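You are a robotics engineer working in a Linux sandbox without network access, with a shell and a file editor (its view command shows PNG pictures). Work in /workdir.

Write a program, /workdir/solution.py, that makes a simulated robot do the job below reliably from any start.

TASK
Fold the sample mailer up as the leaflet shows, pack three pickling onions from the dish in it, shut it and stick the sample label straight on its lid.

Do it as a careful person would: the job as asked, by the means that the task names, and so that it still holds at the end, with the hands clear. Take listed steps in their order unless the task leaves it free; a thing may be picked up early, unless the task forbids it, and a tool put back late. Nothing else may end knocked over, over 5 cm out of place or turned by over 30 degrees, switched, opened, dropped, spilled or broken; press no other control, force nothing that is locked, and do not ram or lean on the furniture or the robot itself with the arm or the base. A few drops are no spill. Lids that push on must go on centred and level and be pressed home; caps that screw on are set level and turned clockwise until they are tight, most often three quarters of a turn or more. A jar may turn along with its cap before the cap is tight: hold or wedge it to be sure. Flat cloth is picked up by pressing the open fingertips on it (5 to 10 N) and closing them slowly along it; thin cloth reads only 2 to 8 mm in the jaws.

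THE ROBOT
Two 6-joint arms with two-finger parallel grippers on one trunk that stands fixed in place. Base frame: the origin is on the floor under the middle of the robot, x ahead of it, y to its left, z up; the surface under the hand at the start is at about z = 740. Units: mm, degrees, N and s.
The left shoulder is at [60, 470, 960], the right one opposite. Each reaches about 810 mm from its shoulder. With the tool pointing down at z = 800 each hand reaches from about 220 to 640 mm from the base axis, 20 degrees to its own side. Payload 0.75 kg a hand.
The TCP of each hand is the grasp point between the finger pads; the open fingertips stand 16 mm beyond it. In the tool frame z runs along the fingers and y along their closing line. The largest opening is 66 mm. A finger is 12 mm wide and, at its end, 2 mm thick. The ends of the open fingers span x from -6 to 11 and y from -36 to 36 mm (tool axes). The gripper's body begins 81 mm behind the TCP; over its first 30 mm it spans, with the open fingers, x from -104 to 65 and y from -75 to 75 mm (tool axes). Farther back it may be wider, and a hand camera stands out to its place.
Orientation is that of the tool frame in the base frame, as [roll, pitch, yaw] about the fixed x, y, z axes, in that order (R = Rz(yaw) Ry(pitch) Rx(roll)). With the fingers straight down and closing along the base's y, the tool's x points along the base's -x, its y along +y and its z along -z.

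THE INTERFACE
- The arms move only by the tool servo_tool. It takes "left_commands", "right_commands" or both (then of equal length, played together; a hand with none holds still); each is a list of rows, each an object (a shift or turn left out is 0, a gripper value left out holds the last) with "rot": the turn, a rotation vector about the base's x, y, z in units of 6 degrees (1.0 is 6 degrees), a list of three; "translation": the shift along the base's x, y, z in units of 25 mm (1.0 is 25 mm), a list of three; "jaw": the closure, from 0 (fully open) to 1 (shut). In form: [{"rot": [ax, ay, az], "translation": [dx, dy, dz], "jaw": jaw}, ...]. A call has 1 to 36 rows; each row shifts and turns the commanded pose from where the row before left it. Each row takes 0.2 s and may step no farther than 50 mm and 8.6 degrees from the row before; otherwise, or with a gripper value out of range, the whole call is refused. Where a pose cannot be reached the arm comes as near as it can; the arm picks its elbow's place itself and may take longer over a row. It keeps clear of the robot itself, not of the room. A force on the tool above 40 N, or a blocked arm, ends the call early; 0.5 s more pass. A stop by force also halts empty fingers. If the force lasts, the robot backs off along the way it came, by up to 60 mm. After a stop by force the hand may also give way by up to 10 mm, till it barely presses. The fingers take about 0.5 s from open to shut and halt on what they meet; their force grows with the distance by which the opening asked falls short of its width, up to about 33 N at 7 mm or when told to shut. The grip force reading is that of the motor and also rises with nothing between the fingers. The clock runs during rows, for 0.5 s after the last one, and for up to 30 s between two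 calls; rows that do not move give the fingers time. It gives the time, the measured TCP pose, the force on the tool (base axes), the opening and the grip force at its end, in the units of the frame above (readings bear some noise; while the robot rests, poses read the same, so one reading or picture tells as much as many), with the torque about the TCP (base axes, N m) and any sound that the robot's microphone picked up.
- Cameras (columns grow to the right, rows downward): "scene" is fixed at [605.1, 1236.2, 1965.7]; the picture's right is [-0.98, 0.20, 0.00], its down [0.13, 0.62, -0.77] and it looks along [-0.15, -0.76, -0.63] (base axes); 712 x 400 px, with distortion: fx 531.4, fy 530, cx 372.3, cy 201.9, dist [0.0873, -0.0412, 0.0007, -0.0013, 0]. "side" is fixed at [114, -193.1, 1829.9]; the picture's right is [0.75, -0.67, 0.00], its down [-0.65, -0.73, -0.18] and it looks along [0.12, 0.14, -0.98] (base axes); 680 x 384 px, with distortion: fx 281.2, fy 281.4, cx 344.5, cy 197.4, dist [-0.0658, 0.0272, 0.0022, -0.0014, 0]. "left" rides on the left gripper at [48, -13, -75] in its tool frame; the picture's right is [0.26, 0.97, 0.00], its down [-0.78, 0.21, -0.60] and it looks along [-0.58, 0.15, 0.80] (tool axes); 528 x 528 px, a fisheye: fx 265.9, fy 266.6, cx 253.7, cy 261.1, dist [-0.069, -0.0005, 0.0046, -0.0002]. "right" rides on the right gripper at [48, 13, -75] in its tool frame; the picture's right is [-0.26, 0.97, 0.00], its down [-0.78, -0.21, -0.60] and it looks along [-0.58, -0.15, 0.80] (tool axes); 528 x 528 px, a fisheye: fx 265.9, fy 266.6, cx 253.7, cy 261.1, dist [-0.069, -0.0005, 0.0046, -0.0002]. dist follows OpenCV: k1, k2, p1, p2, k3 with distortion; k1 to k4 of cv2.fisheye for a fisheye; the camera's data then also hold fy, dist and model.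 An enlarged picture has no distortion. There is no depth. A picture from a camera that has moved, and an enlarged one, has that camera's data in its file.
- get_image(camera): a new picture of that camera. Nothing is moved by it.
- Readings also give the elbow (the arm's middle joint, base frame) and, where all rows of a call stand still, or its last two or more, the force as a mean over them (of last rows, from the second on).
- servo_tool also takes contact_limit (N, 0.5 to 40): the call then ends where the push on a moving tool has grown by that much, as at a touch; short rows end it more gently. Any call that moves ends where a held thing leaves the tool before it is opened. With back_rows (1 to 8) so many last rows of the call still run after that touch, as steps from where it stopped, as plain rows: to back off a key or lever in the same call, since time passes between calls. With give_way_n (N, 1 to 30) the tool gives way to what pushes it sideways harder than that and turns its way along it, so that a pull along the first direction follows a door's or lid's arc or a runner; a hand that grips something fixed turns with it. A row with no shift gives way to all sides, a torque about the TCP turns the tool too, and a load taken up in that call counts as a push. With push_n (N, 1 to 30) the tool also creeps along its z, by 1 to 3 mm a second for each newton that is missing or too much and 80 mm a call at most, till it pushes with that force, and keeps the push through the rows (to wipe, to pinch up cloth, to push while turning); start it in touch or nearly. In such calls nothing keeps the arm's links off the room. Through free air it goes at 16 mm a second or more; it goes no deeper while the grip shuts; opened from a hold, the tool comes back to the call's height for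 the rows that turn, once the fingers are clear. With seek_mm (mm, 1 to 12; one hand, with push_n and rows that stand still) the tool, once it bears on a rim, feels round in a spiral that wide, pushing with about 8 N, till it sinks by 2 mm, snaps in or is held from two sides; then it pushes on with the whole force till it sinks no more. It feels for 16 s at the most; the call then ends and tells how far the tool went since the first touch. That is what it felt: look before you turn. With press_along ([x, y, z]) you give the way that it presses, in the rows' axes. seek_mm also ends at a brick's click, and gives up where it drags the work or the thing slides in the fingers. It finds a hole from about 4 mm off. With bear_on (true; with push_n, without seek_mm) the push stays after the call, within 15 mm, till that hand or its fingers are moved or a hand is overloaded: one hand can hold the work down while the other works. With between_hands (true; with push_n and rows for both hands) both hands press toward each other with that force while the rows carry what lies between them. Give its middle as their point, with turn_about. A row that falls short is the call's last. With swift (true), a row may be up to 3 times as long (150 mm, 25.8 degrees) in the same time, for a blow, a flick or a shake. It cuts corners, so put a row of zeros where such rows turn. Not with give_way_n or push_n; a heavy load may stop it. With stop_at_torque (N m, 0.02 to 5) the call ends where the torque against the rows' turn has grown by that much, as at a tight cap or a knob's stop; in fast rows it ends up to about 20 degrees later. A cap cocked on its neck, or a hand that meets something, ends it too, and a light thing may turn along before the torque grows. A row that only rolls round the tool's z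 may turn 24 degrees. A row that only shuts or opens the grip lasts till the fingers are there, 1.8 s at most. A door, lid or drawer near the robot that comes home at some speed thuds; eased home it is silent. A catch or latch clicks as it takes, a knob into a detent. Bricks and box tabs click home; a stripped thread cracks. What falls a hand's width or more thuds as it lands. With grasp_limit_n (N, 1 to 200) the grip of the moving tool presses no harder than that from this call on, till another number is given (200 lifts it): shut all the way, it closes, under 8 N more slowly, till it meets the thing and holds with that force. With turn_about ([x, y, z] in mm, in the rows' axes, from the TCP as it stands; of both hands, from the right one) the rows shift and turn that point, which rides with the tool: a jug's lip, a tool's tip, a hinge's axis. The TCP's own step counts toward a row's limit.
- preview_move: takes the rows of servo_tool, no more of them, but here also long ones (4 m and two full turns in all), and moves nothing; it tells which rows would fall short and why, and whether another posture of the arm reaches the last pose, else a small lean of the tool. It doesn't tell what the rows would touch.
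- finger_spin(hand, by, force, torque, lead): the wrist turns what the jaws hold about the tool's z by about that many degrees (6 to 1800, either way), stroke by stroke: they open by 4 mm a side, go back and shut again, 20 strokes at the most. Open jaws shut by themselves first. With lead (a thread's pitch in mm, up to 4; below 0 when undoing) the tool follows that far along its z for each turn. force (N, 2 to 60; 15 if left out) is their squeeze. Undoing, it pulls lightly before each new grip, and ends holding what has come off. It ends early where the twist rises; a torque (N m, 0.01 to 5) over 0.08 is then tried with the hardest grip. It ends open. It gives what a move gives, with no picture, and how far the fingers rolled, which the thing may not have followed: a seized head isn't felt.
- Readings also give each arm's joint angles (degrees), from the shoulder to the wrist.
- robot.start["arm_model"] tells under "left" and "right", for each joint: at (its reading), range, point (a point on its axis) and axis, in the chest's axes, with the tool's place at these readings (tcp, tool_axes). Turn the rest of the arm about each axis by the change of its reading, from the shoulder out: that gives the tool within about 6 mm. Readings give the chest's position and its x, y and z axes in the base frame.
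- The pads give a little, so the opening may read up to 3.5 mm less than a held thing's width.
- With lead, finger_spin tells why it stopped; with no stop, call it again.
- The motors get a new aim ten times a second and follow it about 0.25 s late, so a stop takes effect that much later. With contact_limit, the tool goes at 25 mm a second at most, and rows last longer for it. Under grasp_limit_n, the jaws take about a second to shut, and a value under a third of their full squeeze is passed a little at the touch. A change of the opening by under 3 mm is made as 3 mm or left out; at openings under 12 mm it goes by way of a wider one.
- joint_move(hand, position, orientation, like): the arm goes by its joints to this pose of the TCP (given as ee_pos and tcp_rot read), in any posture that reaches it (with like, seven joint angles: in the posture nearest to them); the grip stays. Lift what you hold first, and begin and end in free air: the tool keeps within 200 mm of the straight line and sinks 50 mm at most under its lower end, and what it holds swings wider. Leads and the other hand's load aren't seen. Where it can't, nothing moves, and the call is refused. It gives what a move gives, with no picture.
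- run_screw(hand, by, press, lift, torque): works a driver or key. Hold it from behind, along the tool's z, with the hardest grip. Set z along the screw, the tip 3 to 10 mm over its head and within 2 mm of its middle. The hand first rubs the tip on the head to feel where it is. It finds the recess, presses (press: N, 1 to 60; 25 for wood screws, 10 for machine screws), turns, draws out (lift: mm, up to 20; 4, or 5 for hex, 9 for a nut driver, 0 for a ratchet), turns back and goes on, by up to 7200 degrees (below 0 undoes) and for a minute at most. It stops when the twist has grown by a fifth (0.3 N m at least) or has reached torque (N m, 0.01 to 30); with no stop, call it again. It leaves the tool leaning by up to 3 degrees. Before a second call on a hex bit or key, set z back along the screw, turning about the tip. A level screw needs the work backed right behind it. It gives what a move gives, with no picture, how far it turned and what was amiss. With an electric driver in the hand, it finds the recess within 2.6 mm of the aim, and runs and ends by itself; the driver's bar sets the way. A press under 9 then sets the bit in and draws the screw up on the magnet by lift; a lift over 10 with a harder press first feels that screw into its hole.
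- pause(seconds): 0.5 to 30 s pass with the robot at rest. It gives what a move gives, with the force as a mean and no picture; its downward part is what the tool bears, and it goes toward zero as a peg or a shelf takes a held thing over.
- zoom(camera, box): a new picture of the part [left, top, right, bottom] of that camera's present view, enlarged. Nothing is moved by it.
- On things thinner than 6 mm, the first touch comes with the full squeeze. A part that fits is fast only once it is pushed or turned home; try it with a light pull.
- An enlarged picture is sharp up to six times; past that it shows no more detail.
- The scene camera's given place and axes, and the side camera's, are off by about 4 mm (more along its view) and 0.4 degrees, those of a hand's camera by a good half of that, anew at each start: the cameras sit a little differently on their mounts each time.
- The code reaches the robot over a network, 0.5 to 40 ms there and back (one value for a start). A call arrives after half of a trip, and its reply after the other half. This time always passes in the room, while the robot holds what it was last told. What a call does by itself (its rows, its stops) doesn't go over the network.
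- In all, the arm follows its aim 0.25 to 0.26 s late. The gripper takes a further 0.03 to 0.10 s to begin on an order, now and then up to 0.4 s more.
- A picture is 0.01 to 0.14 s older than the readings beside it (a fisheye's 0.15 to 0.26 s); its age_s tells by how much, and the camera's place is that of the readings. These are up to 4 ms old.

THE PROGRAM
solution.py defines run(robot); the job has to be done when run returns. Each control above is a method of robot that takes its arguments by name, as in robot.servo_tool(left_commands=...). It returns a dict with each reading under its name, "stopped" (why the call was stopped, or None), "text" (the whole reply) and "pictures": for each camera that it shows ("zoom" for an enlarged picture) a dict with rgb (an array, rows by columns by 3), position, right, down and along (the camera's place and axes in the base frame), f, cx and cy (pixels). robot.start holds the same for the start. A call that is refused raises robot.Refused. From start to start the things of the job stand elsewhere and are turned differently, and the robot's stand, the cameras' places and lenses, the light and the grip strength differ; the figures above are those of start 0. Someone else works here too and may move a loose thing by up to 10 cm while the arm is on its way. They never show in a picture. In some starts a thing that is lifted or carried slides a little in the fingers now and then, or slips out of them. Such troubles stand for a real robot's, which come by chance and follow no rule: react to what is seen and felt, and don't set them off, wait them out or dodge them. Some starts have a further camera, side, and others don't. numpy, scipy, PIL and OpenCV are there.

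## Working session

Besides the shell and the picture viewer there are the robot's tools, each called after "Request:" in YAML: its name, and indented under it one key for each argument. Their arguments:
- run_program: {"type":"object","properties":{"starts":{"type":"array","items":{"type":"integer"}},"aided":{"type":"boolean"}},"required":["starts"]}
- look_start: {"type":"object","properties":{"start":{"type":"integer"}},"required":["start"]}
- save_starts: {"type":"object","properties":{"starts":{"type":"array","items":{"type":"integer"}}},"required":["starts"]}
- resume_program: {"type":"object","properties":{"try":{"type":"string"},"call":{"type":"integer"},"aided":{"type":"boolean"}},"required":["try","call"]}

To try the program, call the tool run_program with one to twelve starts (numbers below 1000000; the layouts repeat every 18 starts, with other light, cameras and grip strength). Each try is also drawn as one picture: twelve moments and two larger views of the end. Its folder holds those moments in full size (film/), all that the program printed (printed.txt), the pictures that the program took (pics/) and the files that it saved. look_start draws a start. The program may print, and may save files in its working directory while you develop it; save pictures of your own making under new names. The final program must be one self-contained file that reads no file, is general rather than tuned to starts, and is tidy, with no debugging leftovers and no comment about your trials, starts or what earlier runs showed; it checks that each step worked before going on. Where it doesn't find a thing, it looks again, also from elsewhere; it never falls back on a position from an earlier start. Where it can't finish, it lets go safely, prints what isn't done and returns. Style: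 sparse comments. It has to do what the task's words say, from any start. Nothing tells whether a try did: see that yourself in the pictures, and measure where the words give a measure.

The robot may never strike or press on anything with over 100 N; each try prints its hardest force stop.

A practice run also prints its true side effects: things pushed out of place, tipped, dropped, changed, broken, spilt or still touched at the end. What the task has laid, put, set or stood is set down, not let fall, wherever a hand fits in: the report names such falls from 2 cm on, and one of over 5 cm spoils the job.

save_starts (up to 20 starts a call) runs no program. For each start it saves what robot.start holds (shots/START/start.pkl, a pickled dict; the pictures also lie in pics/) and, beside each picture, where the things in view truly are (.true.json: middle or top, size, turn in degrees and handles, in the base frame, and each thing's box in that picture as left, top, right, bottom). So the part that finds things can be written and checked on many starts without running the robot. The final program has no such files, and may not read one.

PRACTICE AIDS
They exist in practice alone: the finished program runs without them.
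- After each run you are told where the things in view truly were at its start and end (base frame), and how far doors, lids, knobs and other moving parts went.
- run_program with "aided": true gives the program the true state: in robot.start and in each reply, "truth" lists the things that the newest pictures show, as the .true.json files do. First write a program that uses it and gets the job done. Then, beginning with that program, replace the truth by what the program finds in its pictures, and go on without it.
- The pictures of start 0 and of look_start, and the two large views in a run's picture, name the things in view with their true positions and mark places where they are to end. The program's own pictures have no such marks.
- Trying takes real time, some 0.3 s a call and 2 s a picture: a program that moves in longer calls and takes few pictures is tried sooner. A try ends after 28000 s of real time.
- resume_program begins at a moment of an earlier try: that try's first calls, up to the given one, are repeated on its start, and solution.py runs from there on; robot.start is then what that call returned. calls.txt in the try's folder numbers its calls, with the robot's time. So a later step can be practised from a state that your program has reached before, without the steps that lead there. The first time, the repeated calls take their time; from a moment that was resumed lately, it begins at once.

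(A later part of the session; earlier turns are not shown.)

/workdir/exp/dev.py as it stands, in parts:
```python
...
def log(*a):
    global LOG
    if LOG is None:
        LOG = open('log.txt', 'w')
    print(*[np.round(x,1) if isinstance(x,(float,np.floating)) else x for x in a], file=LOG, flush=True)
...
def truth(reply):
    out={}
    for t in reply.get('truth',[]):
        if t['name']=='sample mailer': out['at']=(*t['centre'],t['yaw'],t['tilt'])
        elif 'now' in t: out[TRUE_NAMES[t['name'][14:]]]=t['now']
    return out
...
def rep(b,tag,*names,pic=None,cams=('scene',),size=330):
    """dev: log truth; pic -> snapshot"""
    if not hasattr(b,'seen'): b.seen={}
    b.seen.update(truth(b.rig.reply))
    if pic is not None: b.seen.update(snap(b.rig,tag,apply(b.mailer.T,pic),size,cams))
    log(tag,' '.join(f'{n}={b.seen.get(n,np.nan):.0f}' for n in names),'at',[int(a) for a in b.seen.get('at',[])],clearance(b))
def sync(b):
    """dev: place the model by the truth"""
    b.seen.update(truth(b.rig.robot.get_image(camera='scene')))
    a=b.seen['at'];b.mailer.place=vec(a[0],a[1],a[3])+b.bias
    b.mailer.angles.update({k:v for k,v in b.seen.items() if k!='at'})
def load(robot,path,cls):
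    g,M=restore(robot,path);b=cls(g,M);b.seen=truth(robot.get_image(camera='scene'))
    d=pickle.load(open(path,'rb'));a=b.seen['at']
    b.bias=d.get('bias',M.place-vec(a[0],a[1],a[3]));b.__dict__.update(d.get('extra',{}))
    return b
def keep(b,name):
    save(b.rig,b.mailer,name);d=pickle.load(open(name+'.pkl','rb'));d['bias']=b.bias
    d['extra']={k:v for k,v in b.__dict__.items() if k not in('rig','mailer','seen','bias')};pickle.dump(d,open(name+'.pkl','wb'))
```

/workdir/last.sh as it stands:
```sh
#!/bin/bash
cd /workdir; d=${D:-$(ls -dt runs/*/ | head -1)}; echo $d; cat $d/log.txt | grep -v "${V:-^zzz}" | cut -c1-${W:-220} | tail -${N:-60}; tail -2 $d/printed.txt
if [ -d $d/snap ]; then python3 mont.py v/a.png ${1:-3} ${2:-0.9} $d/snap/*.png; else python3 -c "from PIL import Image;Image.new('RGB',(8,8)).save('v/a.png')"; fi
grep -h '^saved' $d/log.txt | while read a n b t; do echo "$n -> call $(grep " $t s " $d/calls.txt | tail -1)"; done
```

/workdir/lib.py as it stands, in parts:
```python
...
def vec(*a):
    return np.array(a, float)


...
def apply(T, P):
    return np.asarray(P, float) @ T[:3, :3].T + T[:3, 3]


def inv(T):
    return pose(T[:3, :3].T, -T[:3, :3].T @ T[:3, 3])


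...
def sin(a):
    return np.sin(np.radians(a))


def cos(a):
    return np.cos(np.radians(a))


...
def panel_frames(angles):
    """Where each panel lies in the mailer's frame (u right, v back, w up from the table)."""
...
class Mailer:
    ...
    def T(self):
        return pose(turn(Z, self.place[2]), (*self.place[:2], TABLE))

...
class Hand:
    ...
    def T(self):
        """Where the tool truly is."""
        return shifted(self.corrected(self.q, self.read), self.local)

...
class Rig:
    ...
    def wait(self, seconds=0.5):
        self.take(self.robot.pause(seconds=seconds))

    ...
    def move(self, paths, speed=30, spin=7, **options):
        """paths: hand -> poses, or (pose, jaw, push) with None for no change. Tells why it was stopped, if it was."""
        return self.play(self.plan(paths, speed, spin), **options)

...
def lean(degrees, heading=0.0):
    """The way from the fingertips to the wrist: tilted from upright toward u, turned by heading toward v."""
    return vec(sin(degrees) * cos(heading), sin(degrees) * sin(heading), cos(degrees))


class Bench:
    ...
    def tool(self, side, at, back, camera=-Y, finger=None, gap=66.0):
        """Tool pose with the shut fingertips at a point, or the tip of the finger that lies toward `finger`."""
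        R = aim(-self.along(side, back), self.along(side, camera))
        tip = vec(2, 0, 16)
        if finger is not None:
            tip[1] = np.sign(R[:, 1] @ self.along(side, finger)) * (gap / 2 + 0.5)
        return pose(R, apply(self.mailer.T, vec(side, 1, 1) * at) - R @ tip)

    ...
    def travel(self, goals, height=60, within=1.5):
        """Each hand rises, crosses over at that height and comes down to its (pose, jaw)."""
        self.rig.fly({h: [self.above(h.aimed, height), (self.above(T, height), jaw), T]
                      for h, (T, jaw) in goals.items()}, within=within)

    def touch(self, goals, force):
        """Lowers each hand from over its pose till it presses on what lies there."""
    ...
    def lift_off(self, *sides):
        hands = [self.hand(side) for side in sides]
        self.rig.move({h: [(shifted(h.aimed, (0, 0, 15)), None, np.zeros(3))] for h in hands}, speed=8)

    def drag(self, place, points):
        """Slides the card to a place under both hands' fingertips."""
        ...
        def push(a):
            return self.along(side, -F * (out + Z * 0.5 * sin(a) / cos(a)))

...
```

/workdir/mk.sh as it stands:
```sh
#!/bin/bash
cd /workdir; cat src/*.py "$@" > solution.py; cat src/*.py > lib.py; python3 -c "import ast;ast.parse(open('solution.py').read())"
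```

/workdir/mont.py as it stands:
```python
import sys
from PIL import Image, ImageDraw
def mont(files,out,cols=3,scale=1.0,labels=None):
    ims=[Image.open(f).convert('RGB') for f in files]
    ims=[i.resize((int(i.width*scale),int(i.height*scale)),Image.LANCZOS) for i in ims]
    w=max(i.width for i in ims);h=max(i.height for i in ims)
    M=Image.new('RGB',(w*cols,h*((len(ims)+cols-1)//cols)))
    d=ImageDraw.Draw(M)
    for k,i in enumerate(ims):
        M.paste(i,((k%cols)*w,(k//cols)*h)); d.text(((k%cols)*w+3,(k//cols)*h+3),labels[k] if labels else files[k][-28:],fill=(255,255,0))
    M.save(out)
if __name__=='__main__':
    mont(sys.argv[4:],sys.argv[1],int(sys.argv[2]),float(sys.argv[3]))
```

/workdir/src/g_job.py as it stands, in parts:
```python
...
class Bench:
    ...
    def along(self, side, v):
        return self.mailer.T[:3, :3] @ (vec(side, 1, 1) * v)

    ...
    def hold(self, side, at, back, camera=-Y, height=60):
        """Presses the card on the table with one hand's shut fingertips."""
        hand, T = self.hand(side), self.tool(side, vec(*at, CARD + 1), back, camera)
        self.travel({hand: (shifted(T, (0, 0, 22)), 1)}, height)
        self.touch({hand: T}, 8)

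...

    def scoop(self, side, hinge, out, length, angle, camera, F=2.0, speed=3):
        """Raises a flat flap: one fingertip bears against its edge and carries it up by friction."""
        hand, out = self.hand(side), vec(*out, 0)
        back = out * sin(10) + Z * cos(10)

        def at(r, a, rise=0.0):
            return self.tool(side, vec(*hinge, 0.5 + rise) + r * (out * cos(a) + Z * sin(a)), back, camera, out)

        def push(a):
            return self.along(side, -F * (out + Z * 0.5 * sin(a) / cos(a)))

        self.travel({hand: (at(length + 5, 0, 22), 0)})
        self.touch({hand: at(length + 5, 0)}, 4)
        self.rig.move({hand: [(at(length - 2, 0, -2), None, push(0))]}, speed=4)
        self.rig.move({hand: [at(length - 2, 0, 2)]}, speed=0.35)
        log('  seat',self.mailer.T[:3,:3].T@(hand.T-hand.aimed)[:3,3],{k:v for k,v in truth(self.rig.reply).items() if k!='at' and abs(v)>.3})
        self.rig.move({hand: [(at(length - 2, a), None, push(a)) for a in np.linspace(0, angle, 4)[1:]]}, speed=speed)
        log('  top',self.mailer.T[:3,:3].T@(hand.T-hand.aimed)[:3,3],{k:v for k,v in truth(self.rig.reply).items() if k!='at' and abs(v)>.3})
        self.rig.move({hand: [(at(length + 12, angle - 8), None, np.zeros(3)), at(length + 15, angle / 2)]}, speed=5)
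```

```bash
cd /workdir; ./last.sh 3 0.6
```

```text
runs/030_start7/
   touch right [6.  1.6 1.5 1.2] xy [-0.9 -0.2] [-6.9 -5.3  8.6]
   touch left [ 4.9  2.2  0.3 -0.1 -0.6] xy [0.7 0.9] [-7.3  7.5 11.2]
  drag err [array([ 3.9, -4.6, -0. ]), array([4.2, 3.7, 0.5])] (273.0, -44.0, 741.0, -85.0, 0)
drag  at [271, -44, 742, -86, 0] 
saved s1 t 36.1
   touch left [7.5 1.6 0.7 0.6] xy [ 1.5 -1.6] [-7.   6.2  6.8]
   touch right [5.8 1.1 1.  1. ] xy [-0.2  1.6] [-4.8 -3.3  8.7]
  seat [ 1.   1.3 -0.8] {'wingR': 1.7}
  top [-8.8 -5.4 -2.7] {}
wingR wingR=0 at [272, -45, 742, -86, 0] 
   touch left [8.8 0.7 0.5 0.4] xy [ 2.8 -1.7] [-5.1  6.6  8.1]
   touch right [ 7.1  1.1  0.5 -0.6 -0.6] xy [1.1 1.8] [-1.  -2.4 14.5]
  seat [ 1.6  2.3 -0.7] {'backearR': 1.6}
  top [-4.4 -3.9 -0.3] {'backearR': 1.0}
backearR backearR=1 at [271, -45, 742, -86, 0] 
   touch left [7.1 2.  0.7 0.6] xy [ 1.5 -1.2] [-3.9  6.5  7.7]
   touch right [5.7 1.4 0.1 0.  0. ] xy [ 1.  -0.3] [-5.2 -5.8 25.8]
  seat [ 0.3  0.6 -1.3] {'backearR': 1.0}
  top [-2.6 -2.  -2. ] {'backearR': 1.0}
outerR outerR=0 at [270, -43, 741, -86, 0] 
   touch right [ 5.1  1.8  0.5  0.1 -0. ] xy [1.5 0.3] [-5.1 -5.1  7.1]
   touch left [ 7.6  0.  -1.  -1.1 -1.1] xy [-1.7 -1.8] [-10.5  10.5  11.1]
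  seat [-0.8  0.7 -0.7] {'wingL': 1.8, 'backearR': 1.1}
  top [ 5.5 -5.6 -1.4] {'backearR': 1.1}
wingL wingL=0 at [270, -42, 742, -86, 0] 
   touch right [ 6.6  1.7 -0.1 -0.4 -0.7] xy [0.1 1.9] [-3.7 -5.5  9.4]
   touch left [8.3 0.5 0.5 0.6] xy [ 0.9 -1.3] [-1.8  2.6 11.9]
  seat [-2.2  0.4 -2. ] {'backearL': 0.5, 'backearR': 1.1}
  top [-3.4  0.7 -0.6] {'backearL': 33.7, 'backearR': 1.1}
backearL backearL=11 at [269, -42, 742, -86, 0] 
   touch right [ 5.8  1.2 -0.1 -0.1 -0.3] xy [1.1 0.8] [-5.3 -6.3 10. ]
   touch left [ 5.2  3.3  2.3 -0.3 -0.3] xy [0.7 1.4] [-3.9  5.7 10.5]
  seat [-1.2 -0.8 -0.8] {'outerL': 0.6, 'backearR': 1.1, 'backearL': 11.1}
  top [ 0.6 -0.2  1.4] {'backearR': 1.1, 'backearL': 11.1}
outerL outerL=0 at [269, -42, 741, -86, 0] 
s1 -> call 35 36.1 s get_image
```

```bash
cd /workdir
cat > exp/e9.py <<'E'

def run(robot):
    b=load(robot,'/workdir/runs/030_start7/s1.pkl',Bench);g=b.rig;L,R=g.hands
    for s in (1,-1):
        S='R' if s>0 else 'L'
        for name,hold,hinge,length,ang,F in (('wing',(30,180),(87.3,187),55.2,36,1),('backear',(40,85),(95,83),52,36,2),('outer',(20,10),(98.3,0),136,24,1.5)):
            b.travel({b.hand(s):(b.tool(s,vec(150,60,70),lean(10)),0)})
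            b.hold(-s,hold,lean(35))
            hand=b.hand(s);out=vec(1,0,0)
            def at(r,a,rise=0.): return b.tool(s,vec(*hinge,0.3+rise)+r*(out*cos(a)+Z*sin(a)),lean(7),-Y,out)
            def say(t):
                P=apply(inv(b.mailer.T)@hand.T,(2,-s*(hand.width/2+.5),16))*(s,1,1)
                log('  ',t,'tip',P-vec(*hinge,0)-(length,0,0),'w',hand.width,g.reply[hand.name+'_grasp_force'],truth(g.reply).get(name+S))
            b.travel({hand:(at(length+4,0,22),0)});b.touch({hand:at(length+4,0)},3);say('down')
            g.move({hand:[(hand.aimed,1)]*6},grasp_limit_n=F);say('shut')
            g.move({hand:[(at(length+4,0,0),None,np.zeros(3))]*2});say('unload')
            g.move({hand:[at(length+4,0,2)]},speed=0.5);say('seat')
            g.move({hand:[at(length+4,a) for a in np.linspace(0,ang,4)[1:]]},speed=4);say('top')
            g.wait(3);say('3s')
            g.move({hand:[(at(length+12,ang),0)]*3});rep(b,name+S,name+S)
            b.lift_off(-s);sync(b)
E
./mk.sh exp/dev.py exp/e9.py
```

```text
(no output)
```

Request:
resume_program:
  try: "030_start7"
  call: 35
  aided: true

```text
start 7: the program ran to its end; ended at 262 s after 158 calls; force stops 0; side effects: none; picture: runs/031_start7/film.png
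truly, at the start (base frame, mm): sample mailer middle [338.0, -23.0, 741.0], turned -60.0 degrees; pickling onion middle [272.0, 278.0, 764.0], turned -90.0 degrees; sample mailer inside top [341.0, -21.0, 743.0], turned -60.0 degrees; pickling onion middle [348.0, 272.0, 765.0], turned -90.0 degrees; pickling onion middle [424.0, 277.0, 763.0], turned -90.0 degrees; sample label middle [338.0, -425.0, 815.0], turned -69.0 degrees; sample mailer front wall middle [261.0, -67.0, 741.0], turned to 0.0 degrees (shut 90.0, open 0.0); sample mailer right outer wall middle [403.0, -136.0, 741.0], turned to -0.0 degrees (shut 90.0, open 0.0); sample mailer right front ear middle [322.0, -170.0, 741.0], turned to -0.0 degrees (shut 90.0, open 0.0); dish middle [348.0, 277.0, 749.0], turned -90.0 degrees; sample mailer right wall top middle [421.0, -167.0, 741.0], turned to 0.0 degrees (shut 90.0, open 0.0); sample mailer left back ear middle [353.0, 125.0, 741.0], turned to 0.0 degrees (shut 90.0, open 0.0); sample mailer left lid wing middle [435.0, 162.0, 741.0], turned to 0.0 degrees (shut 90.0, open 0.0); sample mailer back wall middle [415.0, 22.0, 741.0], turned to -0.0 degrees (shut 90.0, open 0.0); sample mailer right back ear middle [473.0, -83.0, 741.0], turned to 0.0 degrees (shut 90.0, open 0.0); sample mailer right inner wall middle [439.0, -198.0, 741.0], turned to 0.0 degrees (shut 90.0, open 0.0)
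truly, at the end (base frame, mm): sample mailer middle [269.0, -40.0, 742.0], turned -86.0 degrees; pickling onion middle [272.0, 278.0, 764.0], turned -90.0 degrees; sample mailer inside top [273.0, -39.0, 743.0], turned -86.0 degrees; pickling onion middle [348.0, 272.0, 765.0], turned -90.0 degrees; pickling onion middle [424.0, 277.0, 763.0], turned -90.0 degrees; sample label middle [338.0, -425.0, 815.0], turned -69.0 degrees; sample mailer left inner wall middle [255.0, 162.0, 742.0], turned to -0.6 degrees (shut 90.0, open 0.0); sample mailer left wall top middle [257.0, 127.0, 742.0], turned to -0.5 degrees (shut 90.0, open 0.0); sample mailer back wall middle [358.0, -33.0, 742.0], turned to 0.0 degrees (shut 90.0, open 0.0); sample mailer right outer wall middle [278.0, -170.0, 742.0], turned to 0.2 degrees (shut 90.0, open 0.0); sample mailer left outer wall middle [260.0, 91.0, 742.0], turned to 0.5 degrees (shut 90.0, open 0.0); sample mailer front wall middle [180.0, -46.0, 742.0], turned to 0.1 degrees (shut 90.0, open 0.0); sample mailer right back ear middle [364.0, -152.0, 749.0], turned to 16.9 degrees (shut 90.0, open 0.0); sample mailer right front ear middle [189.0, -165.0, 742.0], turned to 0.1 degrees (shut 90.0, open 0.0); sample mailer left back ear middle [348.0, 85.0, 749.0], turned to 17.7 degrees (shut 90.0, open 0.0); sample mailer right wall top middle [280.0, -206.0, 742.0], turned to -0.1 degrees (shut 90.0, open 0.0)
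truly, parts that move: sample mailer front wall turns from 90 (shut) to 0 (open) degrees: 0 at the start, 0 to 0.1 on the way, 0.1 at the end; sample mailer right outer wall turns from 90 (shut) to 0 (open) degrees: -0 at the start, -0 to 0.4 on the way, 0.2 at the end; sample mailer right front ear turns from 90 (shut) to 0 (open) degrees: -0 at the start, -0 to 0.1 on the way, 0.1 at the end; sample mailer right wall top turns from 90 (shut) to 0 (open) degrees: 0 at the start, -0.2 to 0.3 on the way, -0.1 at the end; sample mailer left back ear turns from 90 (shut) to 0 (open) degrees: 0 at the start, 0 to 40.5 on the way, 17.7 at the end; sample mailer left lid wing turns from 90 (shut) to 0 (open) degrees: 0 at the start, 0 to 0.2 on the way, 0.2 at the end; sample mailer back wall turns from 90 (shut) to 0 (open) degrees: -0 at the start, -0 to -0 on the way, 0 at the end; sample mailer right back ear turns from 90 (shut) to 0 (open) degrees: 0 at the start, -0.1 to 39.3 on the way, 16.9 at the end
```

```bash
cd /workdir; V=touch ./last.sh 3 0.6
```

```text
runs/031_start7/
   down tip [4.7 1.9 0.3] w 65.5 0.1 0.1
   shut tip [2.4 2.1 0.5] w 50.0 1.0 0.1
   unload tip [-1.3  3.1  0.6] w 45.9 1.1 0.5
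   seat tip [-1.3  3.6  1.6] w 45.9 0.9 1.5
   top tip [-32.8   2.   37.5] w 14.8 0.0 1.2
   3s tip [-41.    3.1  40.6] w 0.0 0.1 1.2
wingR wingR=1 at [272, -45, 742, -86, 0] 
   down tip [2.7 1.3 0.1] w 65.5 0.1 0.1
   shut tip [-3.1  2.4  0.7] w 36.3 1.1 0.3
   unload tip [-3.2  2.4  0.8] w 36.3 2.0 0.5
   seat tip [-3.3  2.   1.6] w 36.3 2.3 1.5
   top tip [-14.3   3.2  32.3] w 36.3 1.9 37.6
   3s tip [-15.6   3.3  33.6] w 36.3 2.2 39.3
backearR backearR=17 at [270, -42, 742, -85, 0] 
   down tip [ 5.  -0.1  0.4] w 65.9 0.0 0.0
   shut tip [-2.   0.7  1.5] w 41.8 1.4 0.2
   unload tip [-2.   0.7  1.6] w 41.8 1.0 0.2
   seat tip [-2.3  0.7  1.9] w 41.8 1.9 0.4
   top tip [-27.    1.2  59.3] w 26.3 0.0 0.3
   3s tip [-41.5   1.8  62.2] w 0.0 3.4 0.2
outerR outerR=0 at [270, -41, 741, -85, 0] 
   down tip [4.  0.1 0.1] w 65.9 0.0 0.1
   shut tip [3.8 0.2 0. ] w 54.0 0.5 0.1
   unload tip [-5.8  0.7  4.6] w 41.8 0.0 0.1
   seat tip [-18.2   0.6   8.2] w 20.7 0.0 0.1
   top tip [-41.6  -1.9  40.8] w 0.0 0.0 0.1
   3s tip [-42.2  -1.4  42.2] w 0.0 0.0 0.1
wingL wingL=0 at [268, -39, 742, -85, 0] 
   down tip [ 5.7 -2.5  0.4] w 65.9 0.1 0.1
   shut tip [ 1.4 -3.1  0.4] w 48.8 1.3 0.0
   unload tip [ 0.9 -2.2  0.6] w 46.6 2.8 0.4
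   seat tip [ 0.9 -2.1  0.9] w 46.6 2.5 0.7
   top tip [-10.    0.2  33.3] w 46.6 2.2 38.7
   3s tip [-11.3   0.4  34.6] w 46.6 2.0 40.5
backearL backearL=18 at [270, -37, 742, -86, 0] 
   down tip [2.6 2.2 0. ] w 65.5 0.0 0.2
   shut tip [2.2 2.2 0.2] w 53.3 0.2 0.2
   unload tip [-0.6  1.3  0.4] w 50.3 1.4 0.2
   seat tip [-0.5  1.3  0.5] w 50.3 1.6 0.3
   top tip [-26.9  -1.   61.1] w 27.4 0.0 0.6
   3s tip [-40.7  -0.6  63.5] w 0.0 25.9 0.6
outerL outerL=1 at [270, -38, 741, -86, 0] 
```

```bash
cd /workdir; cat > exp/e9.py <<'E'

def run(robot):
    b=load(robot,'/workdir/runs/030_start7/s1.pkl',Bench);g=b.rig;L,R=g.hands
    for s in (1,-1):
        S='R' if s>0 else 'L'
        for name,hold,hinge,length,ang,F in (('wing',(30,180),(87.3,187),55.2,36,2.5),('outer',(20,10),(98.3,0),136,27,2.5)):
            b.travel({b.hand(s):(b.tool(s,vec(150,60,70),lean(10)),0)})
            b.hold(-s,hold,lean(35))
            hand=b.hand(s);out=vec(1,0,0)
            def at(r,a,rise=0.): return b.tool(s,vec(*hinge,0.3+rise)+r*(out*cos(a)+Z*sin(a)),lean(7),-Y,out)
            def say(t):
                P=apply(inv(b.mailer.T)@hand.T,(2,-s*(hand.width/2+.5),16))*(s,1,1)
                a=truth(g.reply);F_=panel_frames({k:v for k,v in a.items() if k!='at'})
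                E=apply(F_[('wing' if name=='wing' else 'inner')+S],(s*(hinge[0]+length),hinge[1],-1.5))*(s,1,1)
                log('  ',t,'tip-edge',P-E,'w',hand.width,g.reply[hand.name+'_grasp_force'],[a.get(k+S) for k in ((name,) if name=='wing' else('outer','top','inner'))])
            b.travel({hand:(at(length+4,0,22),0)});b.touch({hand:at(length+4,0)},3)
            g.move({hand:[(hand.aimed,1)]*6},grasp_limit_n=F)
            g.move({hand:[(at(length+4,0,0),None,np.zeros(3))]*2});say('unload')
            g.move({hand:[at(length+4,0,2)]},speed=0.5);say('seat')
            for a in np.linspace(0,ang,7)[1:]:
                g.move({hand:[at(length+4,a)]},speed=3);say(a)
                if hand.width<12: break
            g.move({hand:[(at(length+12,ang),0)]*3});rep(b,name+S,name+S)
            b.lift_off(-s);sync(b)
E
./mk.sh exp/dev.py exp/e9.py
```

```text
(no output)
```

Request:
resume_program:
  try: "030_start7"
  call: 35
  aided: true

```text
start 7: the program ran to its end; ended at 188 s after 115 calls; force stops 0; side effects: none; picture: runs/032_start7/film.png
truly, at the start (base frame, mm): sample mailer middle [338.0, -23.0, 741.0], turned -60.0 degrees; pickling onion middle [272.0, 278.0, 764.0], turned -90.0 degrees; sample mailer inside top [341.0, -21.0, 743.0], turned -60.0 degrees; pickling onion middle [348.0, 272.0, 765.0], turned -90.0 degrees; pickling onion middle [424.0, 277.0, 763.0], turned -90.0 degrees; sample label middle [338.0, -425.0, 815.0], turned -69.0 degrees; sample mailer front wall middle [261.0, -67.0, 741.0], turned to 0.0 degrees (shut 90.0, open 0.0); sample mailer right outer wall middle [403.0, -136.0, 741.0], turned to -0.0 degrees (shut 90.0, open 0.0); sample mailer right front ear middle [322.0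, -170.0, 741.0], turned to -0.0 degrees (shut 90.0, open 0.0); dish middle [348.0, 277.0, 749.0], turned -90.0 degrees; sample mailer right wall top middle [421.0, -167.0, 741.0], turned to 0.0 degrees (shut 90.0, open 0.0); sample mailer left back ear middle [353.0, 125.0, 741.0], turned to 0.0 degrees (shut 90.0, open 0.0); sample mailer left lid wing middle [435.0, 162.0, 741.0], turned to 0.0 degrees (shut 90.0, open 0.0); sample mailer back wall middle [415.0, 22.0, 741.0], turned to -0.0 degrees (shut 90.0, open 0.0); sample mailer right back ear middle [473.0, -83.0, 741.0], turned to 0.0 degrees (shut 90.0, open 0.0); sample mailer right inner wall middle [439.0, -198.0, 741.0], turned to 0.0 degrees (shut 90.0, open 0.0)
truly, at the end (base frame, mm): sample mailer middle [271.0, -40.0, 742.0], turned -87.0 degrees; pickling onion middle [272.0, 278.0, 764.0], turned -90.0 degrees; sample mailer inside top [275.0, -40.0, 743.0], turned -87.0 degrees; pickling onion middle [348.0, 272.0, 765.0], turned -90.0 degrees; pickling onion middle [424.0, 277.0, 763.0], turned -90.0 degrees; sample label middle [338.0, -425.0, 815.0], turned -69.0 degrees; sample mailer left inner wall middle [259.0, 162.0, 742.0], turned to -0.9 degrees (shut 90.0, open 0.0); sample mailer back wall middle [360.0, -35.0, 742.0], turned to 0.0 degrees (shut 90.0, open 0.0); sample mailer left wall top middle [261.0, 126.0, 742.0], turned to -0.8 degrees (shut 90.0, open 0.0); sample mailer left outer wall middle [263.0, 91.0, 742.0], turned to 0.9 degrees (shut 90.0, open 0.0); sample mailer right outer wall middle [279.0, -171.0, 742.0], turned to 0.4 degrees (shut 90.0, open 0.0); sample mailer front wall middle [183.0, -46.0, 742.0], turned to 0.1 degrees (shut 90.0, open 0.0); sample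 mailer right back ear middle [366.0, -155.0, 742.0], turned to 0.2 degrees (shut 90.0, open 0.0); sample mailer right front ear middle [191.0, -165.0, 742.0], turned to 0.0 degrees (shut 90.0, open 0.0); sample mailer right wall top middle [281.0, -207.0, 742.0], turned to -0.4 degrees (shut 90.0, open 0.0); sample mailer left front ear middle [176.0, 74.0, 742.0], turned to 0.0 degrees (shut 90.0, open 0.0)
truly, parts that move: sample mailer front wall turns from 90 (shut) to 0 (open) degrees: 0 at the start, 0 to 0.1 on the way, 0.1 at the end; sample mailer right outer wall turns from 90 (shut) to 0 (open) degrees: -0 at the start, -0 to 7.5 on the way, 0.4 at the end; sample mailer right front ear turns from 90 (shut) to 0 (open) degrees: -0 at the start, -0 to -0 on the way, 0 at the end; sample mailer right wall top turns from 90 (shut) to 0 (open) degrees: 0 at the start, -0.7 to 10.8 on the way, -0.4 at the end; sample mailer left back ear turns from 90 (shut) to 0 (open) degrees: 0 at the start, 0 to 0.1 on the way, 0.1 at the end; sample mailer left lid wing turns from 90 (shut) to 0 (open) degrees: 0 at the start, 0 to 15 on the way, 2.8 at the end; sample mailer back wall turns from 90 (shut) to 0 (open) degrees: -0 at the start, -0 to -0 on the way, 0 at the end; sample mailer right back ear turns from 90 (shut) to 0 (open) degrees: 0 at the start, 0 to 0.2 on the way, 0.2 at the end
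```

```bash
cd /workdir; V=touch ./last.sh 3 0.6
```

```text
runs/032_start7/
   unload tip-edge [-10.1   1.1   5.6] w 32.9 0.0 [0.2]
   seat tip-edge [-21.2   0.8   7.7] w 11.8 0.1 [0.2]
   6.0 tip-edge [-26.8  -0.8   9.4] w 0.0 0.0 [0.2]
wingR wingR=0 at [272, -45, 742, -86, 0] 
   unload tip-edge [-3.8 -1.7  0.6] w 34.4 3.1 [0.3, 0.2, 0.1]
   seat tip-edge [-4.2 -1.6  0.4] w 34.0 2.9 [0.4, 0.2, 0.1]
   4.5 tip-edge [-4.4 -1.8  0.3] w 34.0 2.4 [2.1, 1.5, 1.2]
   9.0 tip-edge [-4.5 -2.  -0.1] w 34.0 2.1 [3.5, 5.2, 4.9]
   13.5 tip-edge [-4.5 -2.  -0.1] w 34.0 2.7 [4.9, 8.4, 8.0]
   18.0 tip-edge [-4.5 -2.  -0.6] w 34.0 1.7 [7.5, 10.8, 10.3]
   22.5 tip-edge [-29.8  -1.1  56.1] w 20.4 0.0 [0.8, -0.7, -0.8]
   27.0 tip-edge [-43.1  -2.   66.6] w 0.0 26.2 [0.8, -0.7, -0.8]
outerR outerR=1 at [270, -41, 741, -86, 0] 
   unload tip-edge [ 1.2  2.6 -0.1] w 48.1 2.3 [1.3]
   seat tip-edge [ 1.1  2.7 -0.1] w 48.1 1.8 [1.6]
   6.0 tip-edge [ 1.4  3.2 -0. ] w 48.1 2.8 [4.9]
   12.0 tip-edge [1.  3.6 0.3] w 44.4 1.5 [9.6]
   18.0 tip-edge [0.9 3.7 0.4] w 44.4 2.3 [15.0]
   24.0 tip-edge [-19.7  -1.1  24.1] w 31.1 0.1 [2.8]
   30.0 tip-edge [-37.3   0.1  33.6] w 0.0 21.5 [2.8]
wingL wingL=3 at [271, -38, 742, -86, 0] 
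   unload tip-edge [-1.2 -1.3  0.4] w 46.2 2.1 [0.0, -0.0, -0.0]
   seat tip-edge [-1.2 -1.3  0.3] w 46.2 2.6 [0.1, -0.0, -0.0]
   4.5 tip-edge [-1.5 -1.   0.5] w 42.9 3.0 [2.7, 1.5, 1.3]
   9.0 tip-edge [-1.6 -0.8  0. ] w 42.9 2.6 [3.6, 5.2, 4.8]
   13.5 tip-edge [-1.6 -0.8 -0.2] w 42.5 2.2 [5.5, 8.1, 7.7]
   18.0 tip-edge [-1.5 -0.9 -0.3] w 42.5 1.5 [8.1, 10.6, 10.1]
   22.5 tip-edge [-1.3 -0.8 -0.6] w 42.5 1.6 [10.0, 13.7, 13.0]
   27.0 tip-edge [-32.1  -1.   65.7] w 28.9 0.0 [1.2, -1.2, -1.2]
outerL outerL=1 at [272, -39, 741, -87, 0] 
```

```bash
cd /workdir
python3 - <<'E'
p='src/g_job.py';s=open(p).read()
a=s.index('    def scoop(')
s=s[:a]+'''    def scoop(self, side, hinge, out, length, angle, force, camera=-Y):
        """Bends a flat flap up: one fingertip bears on its edge and carries it by friction. Tells if it held."""
        rig, hand, out = self.rig, self.hand(side), vec(*out, 0)
        back = out * sin(8) + Z * cos(8)

        def at(r, a, rise=0.0):
            return self.tool(side, vec(*hinge, 0.3 + rise) + r * (out * cos(a) + Z * sin(a)), back, camera, out)

        def push(a):
            return self.along(side, -0.85 * force * (out * cos(a) + Z * sin(a)))

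        self.travel({hand: (at(length + 5, 0, 22), 0)})
        self.touch({hand: at(length + 5, 0)}, 4)
        rig.move({hand: [(at(length, 0), None, push(0) - 4 * Z)]}, speed=3)
        rig.move({hand: [(hand.aimed, 1)] * 5}, grasp_limit_n=force)
        log('  seat',self.mailer.T[:3,:3].T@(hand.T-hand.aimed)[:3,3],hand.width,rig.reply[hand.name+'_grasp_force'],{k:v for k,v in truth(self.rig.reply).items() if k!='at' and abs(v)>.5})
        rig.move({hand: [(at(length, a), None, push(a)) for a in np.linspace(0, angle, 6)[1:]]}, speed=3)
        rig.wait(4)
        held = hand.width > 15
        log('  top',self.mailer.T[:3,:3].T@(hand.T-hand.aimed)[:3,3],hand.width,rig.reply[hand.name+'_grasp_force'],{k:v for k,v in truth(self.rig.reply).items() if k!='at' and abs(v)>.5})
        rig.move({hand: [(at(length + 6, angle), 0, np.zeros(3)), at(length + 14, angle)]}, speed=4, grasp_limit_n=200)
        return held
'''
s=s.replace("self.touch({hand: T}, 8)","self.touch({hand: T}, 11)")
open(p,'w').write(s)
E
cat > exp/e9.py <<'E'

def run(robot):
    b=load(robot,'/workdir/runs/030_start7/s1.pkl',Bench);g=b.rig;L,R=g.hands
    for s in (1,-1):
        S='R' if s>0 else 'L'
        for name,hold,hinge,length,ang,F in (('wing',(30,180),(87.3,187),55.2,34,4.5),('backear',(40,85),(95,83),52,36,6.5),('inner',(20,10),(166.6,0),67.7,58,4.5)):
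            b.travel({b.hand(s):(b.tool(s,vec(150,60,70),lean(10)),0)})
            b.hold(-s,hold,lean(35))
            ok=b.scoop(s,hinge,(1,0),length,ang,F);rep(b,name+S+str(ok),name+S)
            b.lift_off(-s);sync(b)
E
./mk.sh exp/dev.py exp/e9.py
```

```text
(no output)
```

Request:
resume_program:
  try: "030_start7"
  call: 35
  aided: true

```text
start 7: the program ran to its end; ended at 282 s after 167 calls; force stops 0; side effects: none; picture: runs/033_start7/film.png
truly, at the start (base frame, mm): sample mailer middle [338.0, -23.0, 741.0], turned -60.0 degrees; pickling onion middle [272.0, 278.0, 764.0], turned -90.0 degrees; sample mailer inside top [341.0, -21.0, 743.0], turned -60.0 degrees; pickling onion middle [348.0, 272.0, 765.0], turned -90.0 degrees; pickling onion middle [424.0, 277.0, 763.0], turned -90.0 degrees; sample label middle [338.0, -425.0, 815.0], turned -69.0 degrees; sample mailer front wall middle [261.0, -67.0, 741.0], turned to 0.0 degrees (shut 90.0, open 0.0); sample mailer right outer wall middle [403.0, -136.0, 741.0], turned to -0.0 degrees (shut 90.0, open 0.0); sample mailer right front ear middle [322.0, -170.0, 741.0], turned to -0.0 degrees (shut 90.0, open 0.0); dish middle [348.0, 277.0, 749.0], turned -90.0 degrees; sample mailer right wall top middle [421.0, -167.0, 741.0], turned to 0.0 degrees (shut 90.0, open 0.0); sample mailer left back ear middle [353.0, 125.0, 741.0], turned to 0.0 degrees (shut 90.0, open 0.0); sample mailer left lid wing middle [435.0, 162.0, 741.0], turned to 0.0 degrees (shut 90.0, open 0.0); sample mailer back wall middle [415.0, 22.0, 741.0], turned to -0.0 degrees (shut 90.0, open 0.0); sample mailer right back ear middle [473.0, -83.0, 741.0], turned to 0.0 degrees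 (shut 90.0, open 0.0); sample mailer right inner wall middle [439.0, -198.0, 741.0], turned to 0.0 degrees (shut 90.0, open 0.0)
truly, at the end (base frame, mm): sample mailer middle [269.0, -46.0, 741.0], turned -86.0 degrees; pickling onion middle [272.0, 278.0, 764.0], turned -90.0 degrees; sample mailer inside top [273.0, -45.0, 743.0], turned -86.0 degrees; pickling onion middle [348.0, 272.0, 765.0], turned -90.0 degrees; pickling onion middle [424.0, 277.0, 763.0], turned -90.0 degrees; sample label middle [338.0, -425.0, 815.0], turned -69.0 degrees; sample mailer left inner wall middle [254.0, 146.0, 765.0], turned to 45.4 degrees (shut 90.0, open 0.0); sample mailer back wall middle [358.0, -39.0, 742.0], turned to 0.0 degrees (shut 90.0, open 0.0); sample mailer left wall top middle [256.0, 121.0, 742.0], turned to 2.1 degrees (shut 90.0, open 0.0); sample mailer left outer wall middle [259.0, 85.0, 742.0], turned to 0.0 degrees (shut 90.0, open 0.0); sample mailer right outer wall middle [279.0, -176.0, 742.0], turned to 0.1 degrees (shut 90.0, open 0.0); sample mailer front wall middle [180.0, -52.0, 742.0], turned to 0.1 degrees (shut 90.0, open 0.0); sample mailer right back ear middle [365.0, -158.0, 748.0], turned to 14.0 degrees (shut 90.0, open 0.0); sample mailer left back ear middle [347.0, 80.0, 750.0], turned to 18.8 degrees (shut 90.0, open 0.0); sample mailer left front ear middle [172.0, 67.0, 742.0], turned to 0.0 degrees (shut 90.0, open 0.0); sample mailer right front ear middle [191.0, -172.0, 742.0], turned to 0.0 degrees (shut 90.0, open 0.0)
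truly, parts that move: sample mailer front wall turns from 90 (shut) to 0 (open) degrees: 0 at the start, 0 to 0.1 on the way, 0.1 at the end; sample mailer right outer wall turns from 90 (shut) to 0 (open) degrees: -0 at the start, -0.1 to 0.4 on the way, 0.1 at the end; sample mailer right front ear turns from 90 (shut) to 0 (open) degrees: -0 at the start, -0 to -0 on the way, 0 at the end; sample mailer right wall top turns from 90 (shut) to 0 (open) degrees: 0 at the start, 0 to 14.4 on the way, 5.8 at the end; sample mailer left back ear turns from 90 (shut) to 0 (open) degrees: 0 at the start, 0 to 42.5 on the way, 18.8 at the end; sample mailer left lid wing turns from 90 (shut) to 0 (open) degrees: 0 at the start, 0 to 34.9 on the way, 14.4 at the end; sample mailer back wall turns from 90 (shut) to 0 (open) degrees: -0 at the start, -0.1 to 0.1 on the way, 0 at the end; sample mailer right back ear turns from 90 (shut) to 0 (open) degrees: 0 at the start, 0 to 34.2 on the way, 14 at the end
```

```bash
cd /workdir; V=touch ./last.sh 3 0.6
```

```text
runs/033_start7/
  seat [ 2.4 -0.3 -1. ] 57.4 2.9 {}
  top [ 5.   0.5 -0.1] 50.0 3.1 {'wingR': 35.1}
wingRTrue wingR=15 at [272, -45, 742, -85, 0] 
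  seat [ 4.2  0.1 -0.8] 55.9 4.2 {'wingR': 14.7}
  top [ 7.6  1.1 -3. ] 48.8 4.2 {'backearR': 34.2, 'wingR': 14.7}
backearRTrue backearR=14 at [271, -42, 742, -85, 0] 
  seat [ 2.  -1.1  1.3] 60.7 2.8 {'backearR': 14.1}
  top [-4.  -1.2  3.8] 0.0 16.0 {'innerR': 35.8, 'topR': 5.8, 'backearR': 14.1}
innerRFalse innerR=36 at [271, -42, 741, -85, 0] 
  seat [-3.6 -0.2 -0.7] 59.9 3.6 {'wingR': 14.7, 'backearR': 14.0}
  top [-4.6  1.6 -0.3] 54.0 3.4 {'wingL': 34.9, 'wingR': 14.7, 'backearR': 14.0}
wingLTrue wingL=14 at [271, -40, 742, -85, 0] 
  seat [-1.5 -2.8 -0.9] 58.5 4.3 {'backearR': 14.0, 'wingL': 14.4, 'wingR': 14.7}
  top [-1.7 -1.8  3.3] 49.6 3.9 {'backearL': 42.5, 'backearR': 14.0, 'wingL': 14.4, 'wingR': 14.6}
backearLTrue backearL=19 at [269, -44, 742, -85, 0] 
  seat [-1.5 -1.5 -0.3] 60.3 3.3 {'backearR': 14.0, 'backearL': 18.8}
  top [ 4.8 -2.   3. ] 0.0 9.5 {'innerL': 87.6, 'topL': 7.8, 'backearR': 14.0, 'backearL': 18.8}
innerLFalse innerL=46 at [269, -44, 741, -86, 0] 
```

```bash
cd /workdir
cat > exp/e8.py <<'E'

def run(robot):
    b=load(robot,'/workdir/runs/030_start7/s1.pkl',Bench);g=b.rig;L,R=g.hands
    b.travel({R:(b.tool(1,vec(150,60,70),lean(10)),0)})
    b.hold(-1,(30,180),lean(35))
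    b.scoop(1,(87.3,187),(1,0),55.2,30,4.5);rep(b,'scoop','wingR','lid')
    b.lift_off(-1);sync(b)
    b.hold(-1,(84,-20),lean(44));rep(b,'hold')
    keep(b,'s2')
    def T(a,r,u,roll,tilt=58,yaw=0):
        return b.tool(1,vec(u,56.5+r*cos(a)+2*sin(a),1.5+r*sin(a)-2*cos(a)),lean(tilt,yaw),vec(0,-cos(roll),-sin(roll)),vec(0,sin(roll),-cos(roll)))
    b.travel({R:(T(3,130,160,0),0)});rep(b,'before','wingR')
    g.move({R:[T(1.5,130,150,0),T(1.5,130,130,0),T(4,130,110,0)]},speed=6);rep(b,'under','wingR','lid','back')
    for k in ((12,128,95,10),(25,120,82,25),(45,105,80,45,58,5),(70,95,80,70,58,10),(95,90,80,90,58,12)):
        g.move({R:[T(*k)]},speed=6,spin=4);rep(b,f'a{k[0]}','wingR','backearR','lid','back',pic=(50,100,60) if k[0] in (25,95) else None)
    g.move({R:[T(70,95,80,70,58,10),T(42,100,80,45,58,5)]},speed=8);rep(b,'back','lid','back')
    b.lift_off(-1);rep(b,'off','lid','back');sync(b)
    b.hold(-1,(180,0),lean(25));rep(b,'hold','back')
    keep(b,'s3')
    for k in ((70,95,80,70,58,10),(95,88,80,90,58,12),(120,84,80,100,58,12),(140,84,80,100,58,12)):
        g.move({R:[T(*k)]},speed=6,spin=4);rep(b,f'a{k[0]}','wingR','backearR','lid','back',pic=(50,0,60) if k[0] in (140,) else None)
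    g.wait(10)
    g.move({R:[T(120,84,80,100,58,12),T(95,88,80,90,58,12),T(75,95,80,80,58,10)]},speed=8);g.move({R:[T(70,110,170,80,58,10)]},speed=12);rep(b,'rest','wingR','backearR','lid','back',pic=(50,50,60))
    b.lift_off(-1);sync(b);keep(b,'s4')
E
./mk.sh exp/dev.py exp/e8.py; python3 dry.py | grep  'FAIL\|!'
```

```text
FAIL KeyError('right_grasp_force')
```

Request:
resume_program:
  try: "030_start7"
  call: 35
  aided: true

```text
start 7: the program ran to its end; ended at 146 s after 74 calls; force stops 0; side effects: none; picture: runs/034_start7/film.png
truly, at the start (base frame, mm): sample mailer middle [338.0, -23.0, 741.0], turned -60.0 degrees; pickling onion middle [272.0, 278.0, 764.0], turned -90.0 degrees; sample mailer inside top [341.0, -21.0, 743.0], turned -60.0 degrees; pickling onion middle [348.0, 272.0, 765.0], turned -90.0 degrees; pickling onion middle [424.0, 277.0, 763.0], turned -90.0 degrees; sample label middle [338.0, -425.0, 815.0], turned -69.0 degrees; sample mailer front wall middle [261.0, -67.0, 741.0], turned to 0.0 degrees (shut 90.0, open 0.0); sample mailer right outer wall middle [403.0, -136.0, 741.0], turned to -0.0 degrees (shut 90.0, open 0.0); sample mailer right front ear middle [322.0, -170.0, 741.0], turned to -0.0 degrees (shut 90.0, open 0.0); dish middle [348.0, 277.0, 749.0], turned -90.0 degrees; sample mailer right wall top middle [421.0, -167.0, 741.0], turned to 0.0 degrees (shut 90.0, open 0.0); sample mailer left back ear middle [353.0, 125.0, 741.0], turned to 0.0 degrees (shut 90.0, open 0.0); sample mailer left lid wing middle [435.0, 162.0, 741.0], turned to 0.0 degrees (shut 90.0, open 0.0); sample mailer back wall middle [415.0, 22.0, 741.0], turned to -0.0 degrees (shut 90.0, open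 0.0); sample mailer right back ear middle [473.0, -83.0, 741.0], turned to 0.0 degrees (shut 90.0, open 0.0); sample mailer right inner wall middle [439.0, -198.0, 741.0], turned to 0.0 degrees (shut 90.0, open 0.0)
truly, at the end (base frame, mm): sample mailer middle [256.0, -21.0, 742.0], turned -82.0 degrees; pickling onion middle [272.0, 278.0, 764.0], turned -90.0 degrees; sample mailer inside top [260.0, -20.0, 743.0], turned -82.0 degrees; pickling onion middle [348.0, 272.0, 765.0], turned -90.0 degrees; pickling onion middle [424.0, 277.0, 763.0], turned -90.0 degrees; sample label middle [338.0, -425.0, 815.0], turned -69.0 degrees; sample mailer left wall top middle [232.0, 144.0, 742.0], turned to 0.9 degrees (shut 90.0, open 0.0); sample mailer left outer wall middle [238.0, 109.0, 742.0], turned to 0.1 degrees (shut 90.0, open 0.0); sample mailer left inner wall middle [227.0, 179.0, 743.0], turned to 0.8 degrees (shut 90.0, open 0.0); sample mailer left back ear middle [326.0, 111.0, 742.0], turned to 0.3 degrees (shut 90.0, open 0.0); sample mailer left front ear middle [152.0, 86.0, 742.0], turned to 0.5 degrees (shut 90.0, open 0.0); sample mailer right inner wall middle [285.0, -221.0, 742.0], turned to 0.4 degrees (shut 90.0, open 0.0); sample mailer right wall top middle [280.0, -186.0, 742.0], turned to 0.5 degrees (shut 90.0, open 0.0); sample mailer right back ear middle [360.0, -127.0, 742.0], turned to -0.1 degrees (shut 90.0, open 0.0); sample mailer right outer wall middle [275.0, -150.0, 742.0], turned to -0.1 degrees (shut 90.0, open 0.0); dish middle [348.0, 277.0, 749.0], turned -90.0 degrees
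truly, parts that move: sample mailer front wall turns from 90 (shut) to 0 (open) degrees: 0 at the start, 0 to 2.9 on the way, 0.8 at the end; sample mailer right outer wall turns from 90 (shut) to 0 (open) degrees: -0 at the start, -0.1 to -0 on the way, -0.1 at the end; sample mailer right front ear turns from 90 (shut) to 0 (open) degrees: -0 at the start, -0 to 1.3 on the way, 1.3 at the end; sample mailer right wall top turns from 90 (shut) to 0 (open) degrees: 0 at the start, 0 to 0.5 on the way, 0.5 at the end; sample mailer left back ear turns from 90 (shut) to 0 (open) degrees: 0 at the start, 0 to 0.3 on the way, 0.3 at the end; sample mailer left lid wing turns from 90 (shut) to 0 (open) degrees: 0 at the start, 0 to 0.1 on the way, 0.1 at the end; sample mailer back wall turns from 90 (shut) to 0 (open) degrees: -0 at the start, -0.3 to 9 on the way, -0.3 at the end; sample mailer right back ear turns from 90 (shut) to 0 (open) degrees: 0 at the start, -0.1 to 0.1 on the way, -0.1 at the end
```

```bash
cd /workdir; V=touch ./last.sh 2 0.7
```

```text
runs/034_start7/
  seat [ 3.4 -0.3 -0.9] 57.0 3.2 {}
  top [ 8.1  1.4 -4.9] 49.6 2.9 {'wingR': 25.9}
scoop wingR=9 lid=0 at [272, -45, 742, -86, 0] 
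hold  at [270, -44, 742, -85, 0] l:platform -1
saved s2 t 81.3
before wingR=9 at [270, -44, 742, -85, 0] l:platform -0
under wingR=12 lid=0 back=-0 at [266, -32, 743, -83, 0] l:platform -0
a12 wingR=12 backearR=0 lid=0 back=0 at [258, -22, 750, -82, 3] l:platform -0
a25 wingR=18 backearR=0 lid=1 back=3 at [256, -20, 756, -82, 7] l:platform 0
a45 wingR=26 backearR=0 lid=4 back=9 at [253, -20, 757, -83, 8] l:platform -1 l:rail-innerL 9
a70 wingR=26 backearR=-0 lid=4 back=-0 at [256, -21, 742, -82, 0] l:platform -0
a95 wingR=26 backearR=-0 lid=4 back=-0 at [256, -21, 742, -82, 0] l:platform -0
back lid=4 back=-0 at [256, -21, 742, -82, 0] l:platform -0
off lid=4 back=-0 at [256, -21, 742, -82, 0] l:platform 2
hold back=-0 at [256, -21, 742, -82, 0] l:platform -7
saved s3 t 120.0
a70 wingR=10 backearR=-0 lid=0 back=-0 at [256, -21, 742, -82, 0] l:platform -7
a95 wingR=10 backearR=-0 lid=0 back=-0 at [256, -21, 742, -82, 0] l:platform -7
a120 wingR=10 backearR=-0 lid=0 back=-0 at [256, -21, 742, -82, 0] l:platform -6
a140 wingR=10 backearR=-0 lid=0 back=-0 at [256, -21, 742, -82, 0] l:platform -6 r:platform 9
rest wingR=10 backearR=-0 lid=0 back=-0 at [256, -21, 742, -82, 0] l:platform -6
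saved s4 t 146.1
s2 -> call 67 81.3 s servo_tool
s3 -> call 98 120.0 s servo_tool
s4 -> call 109 146.1 s get_image
```

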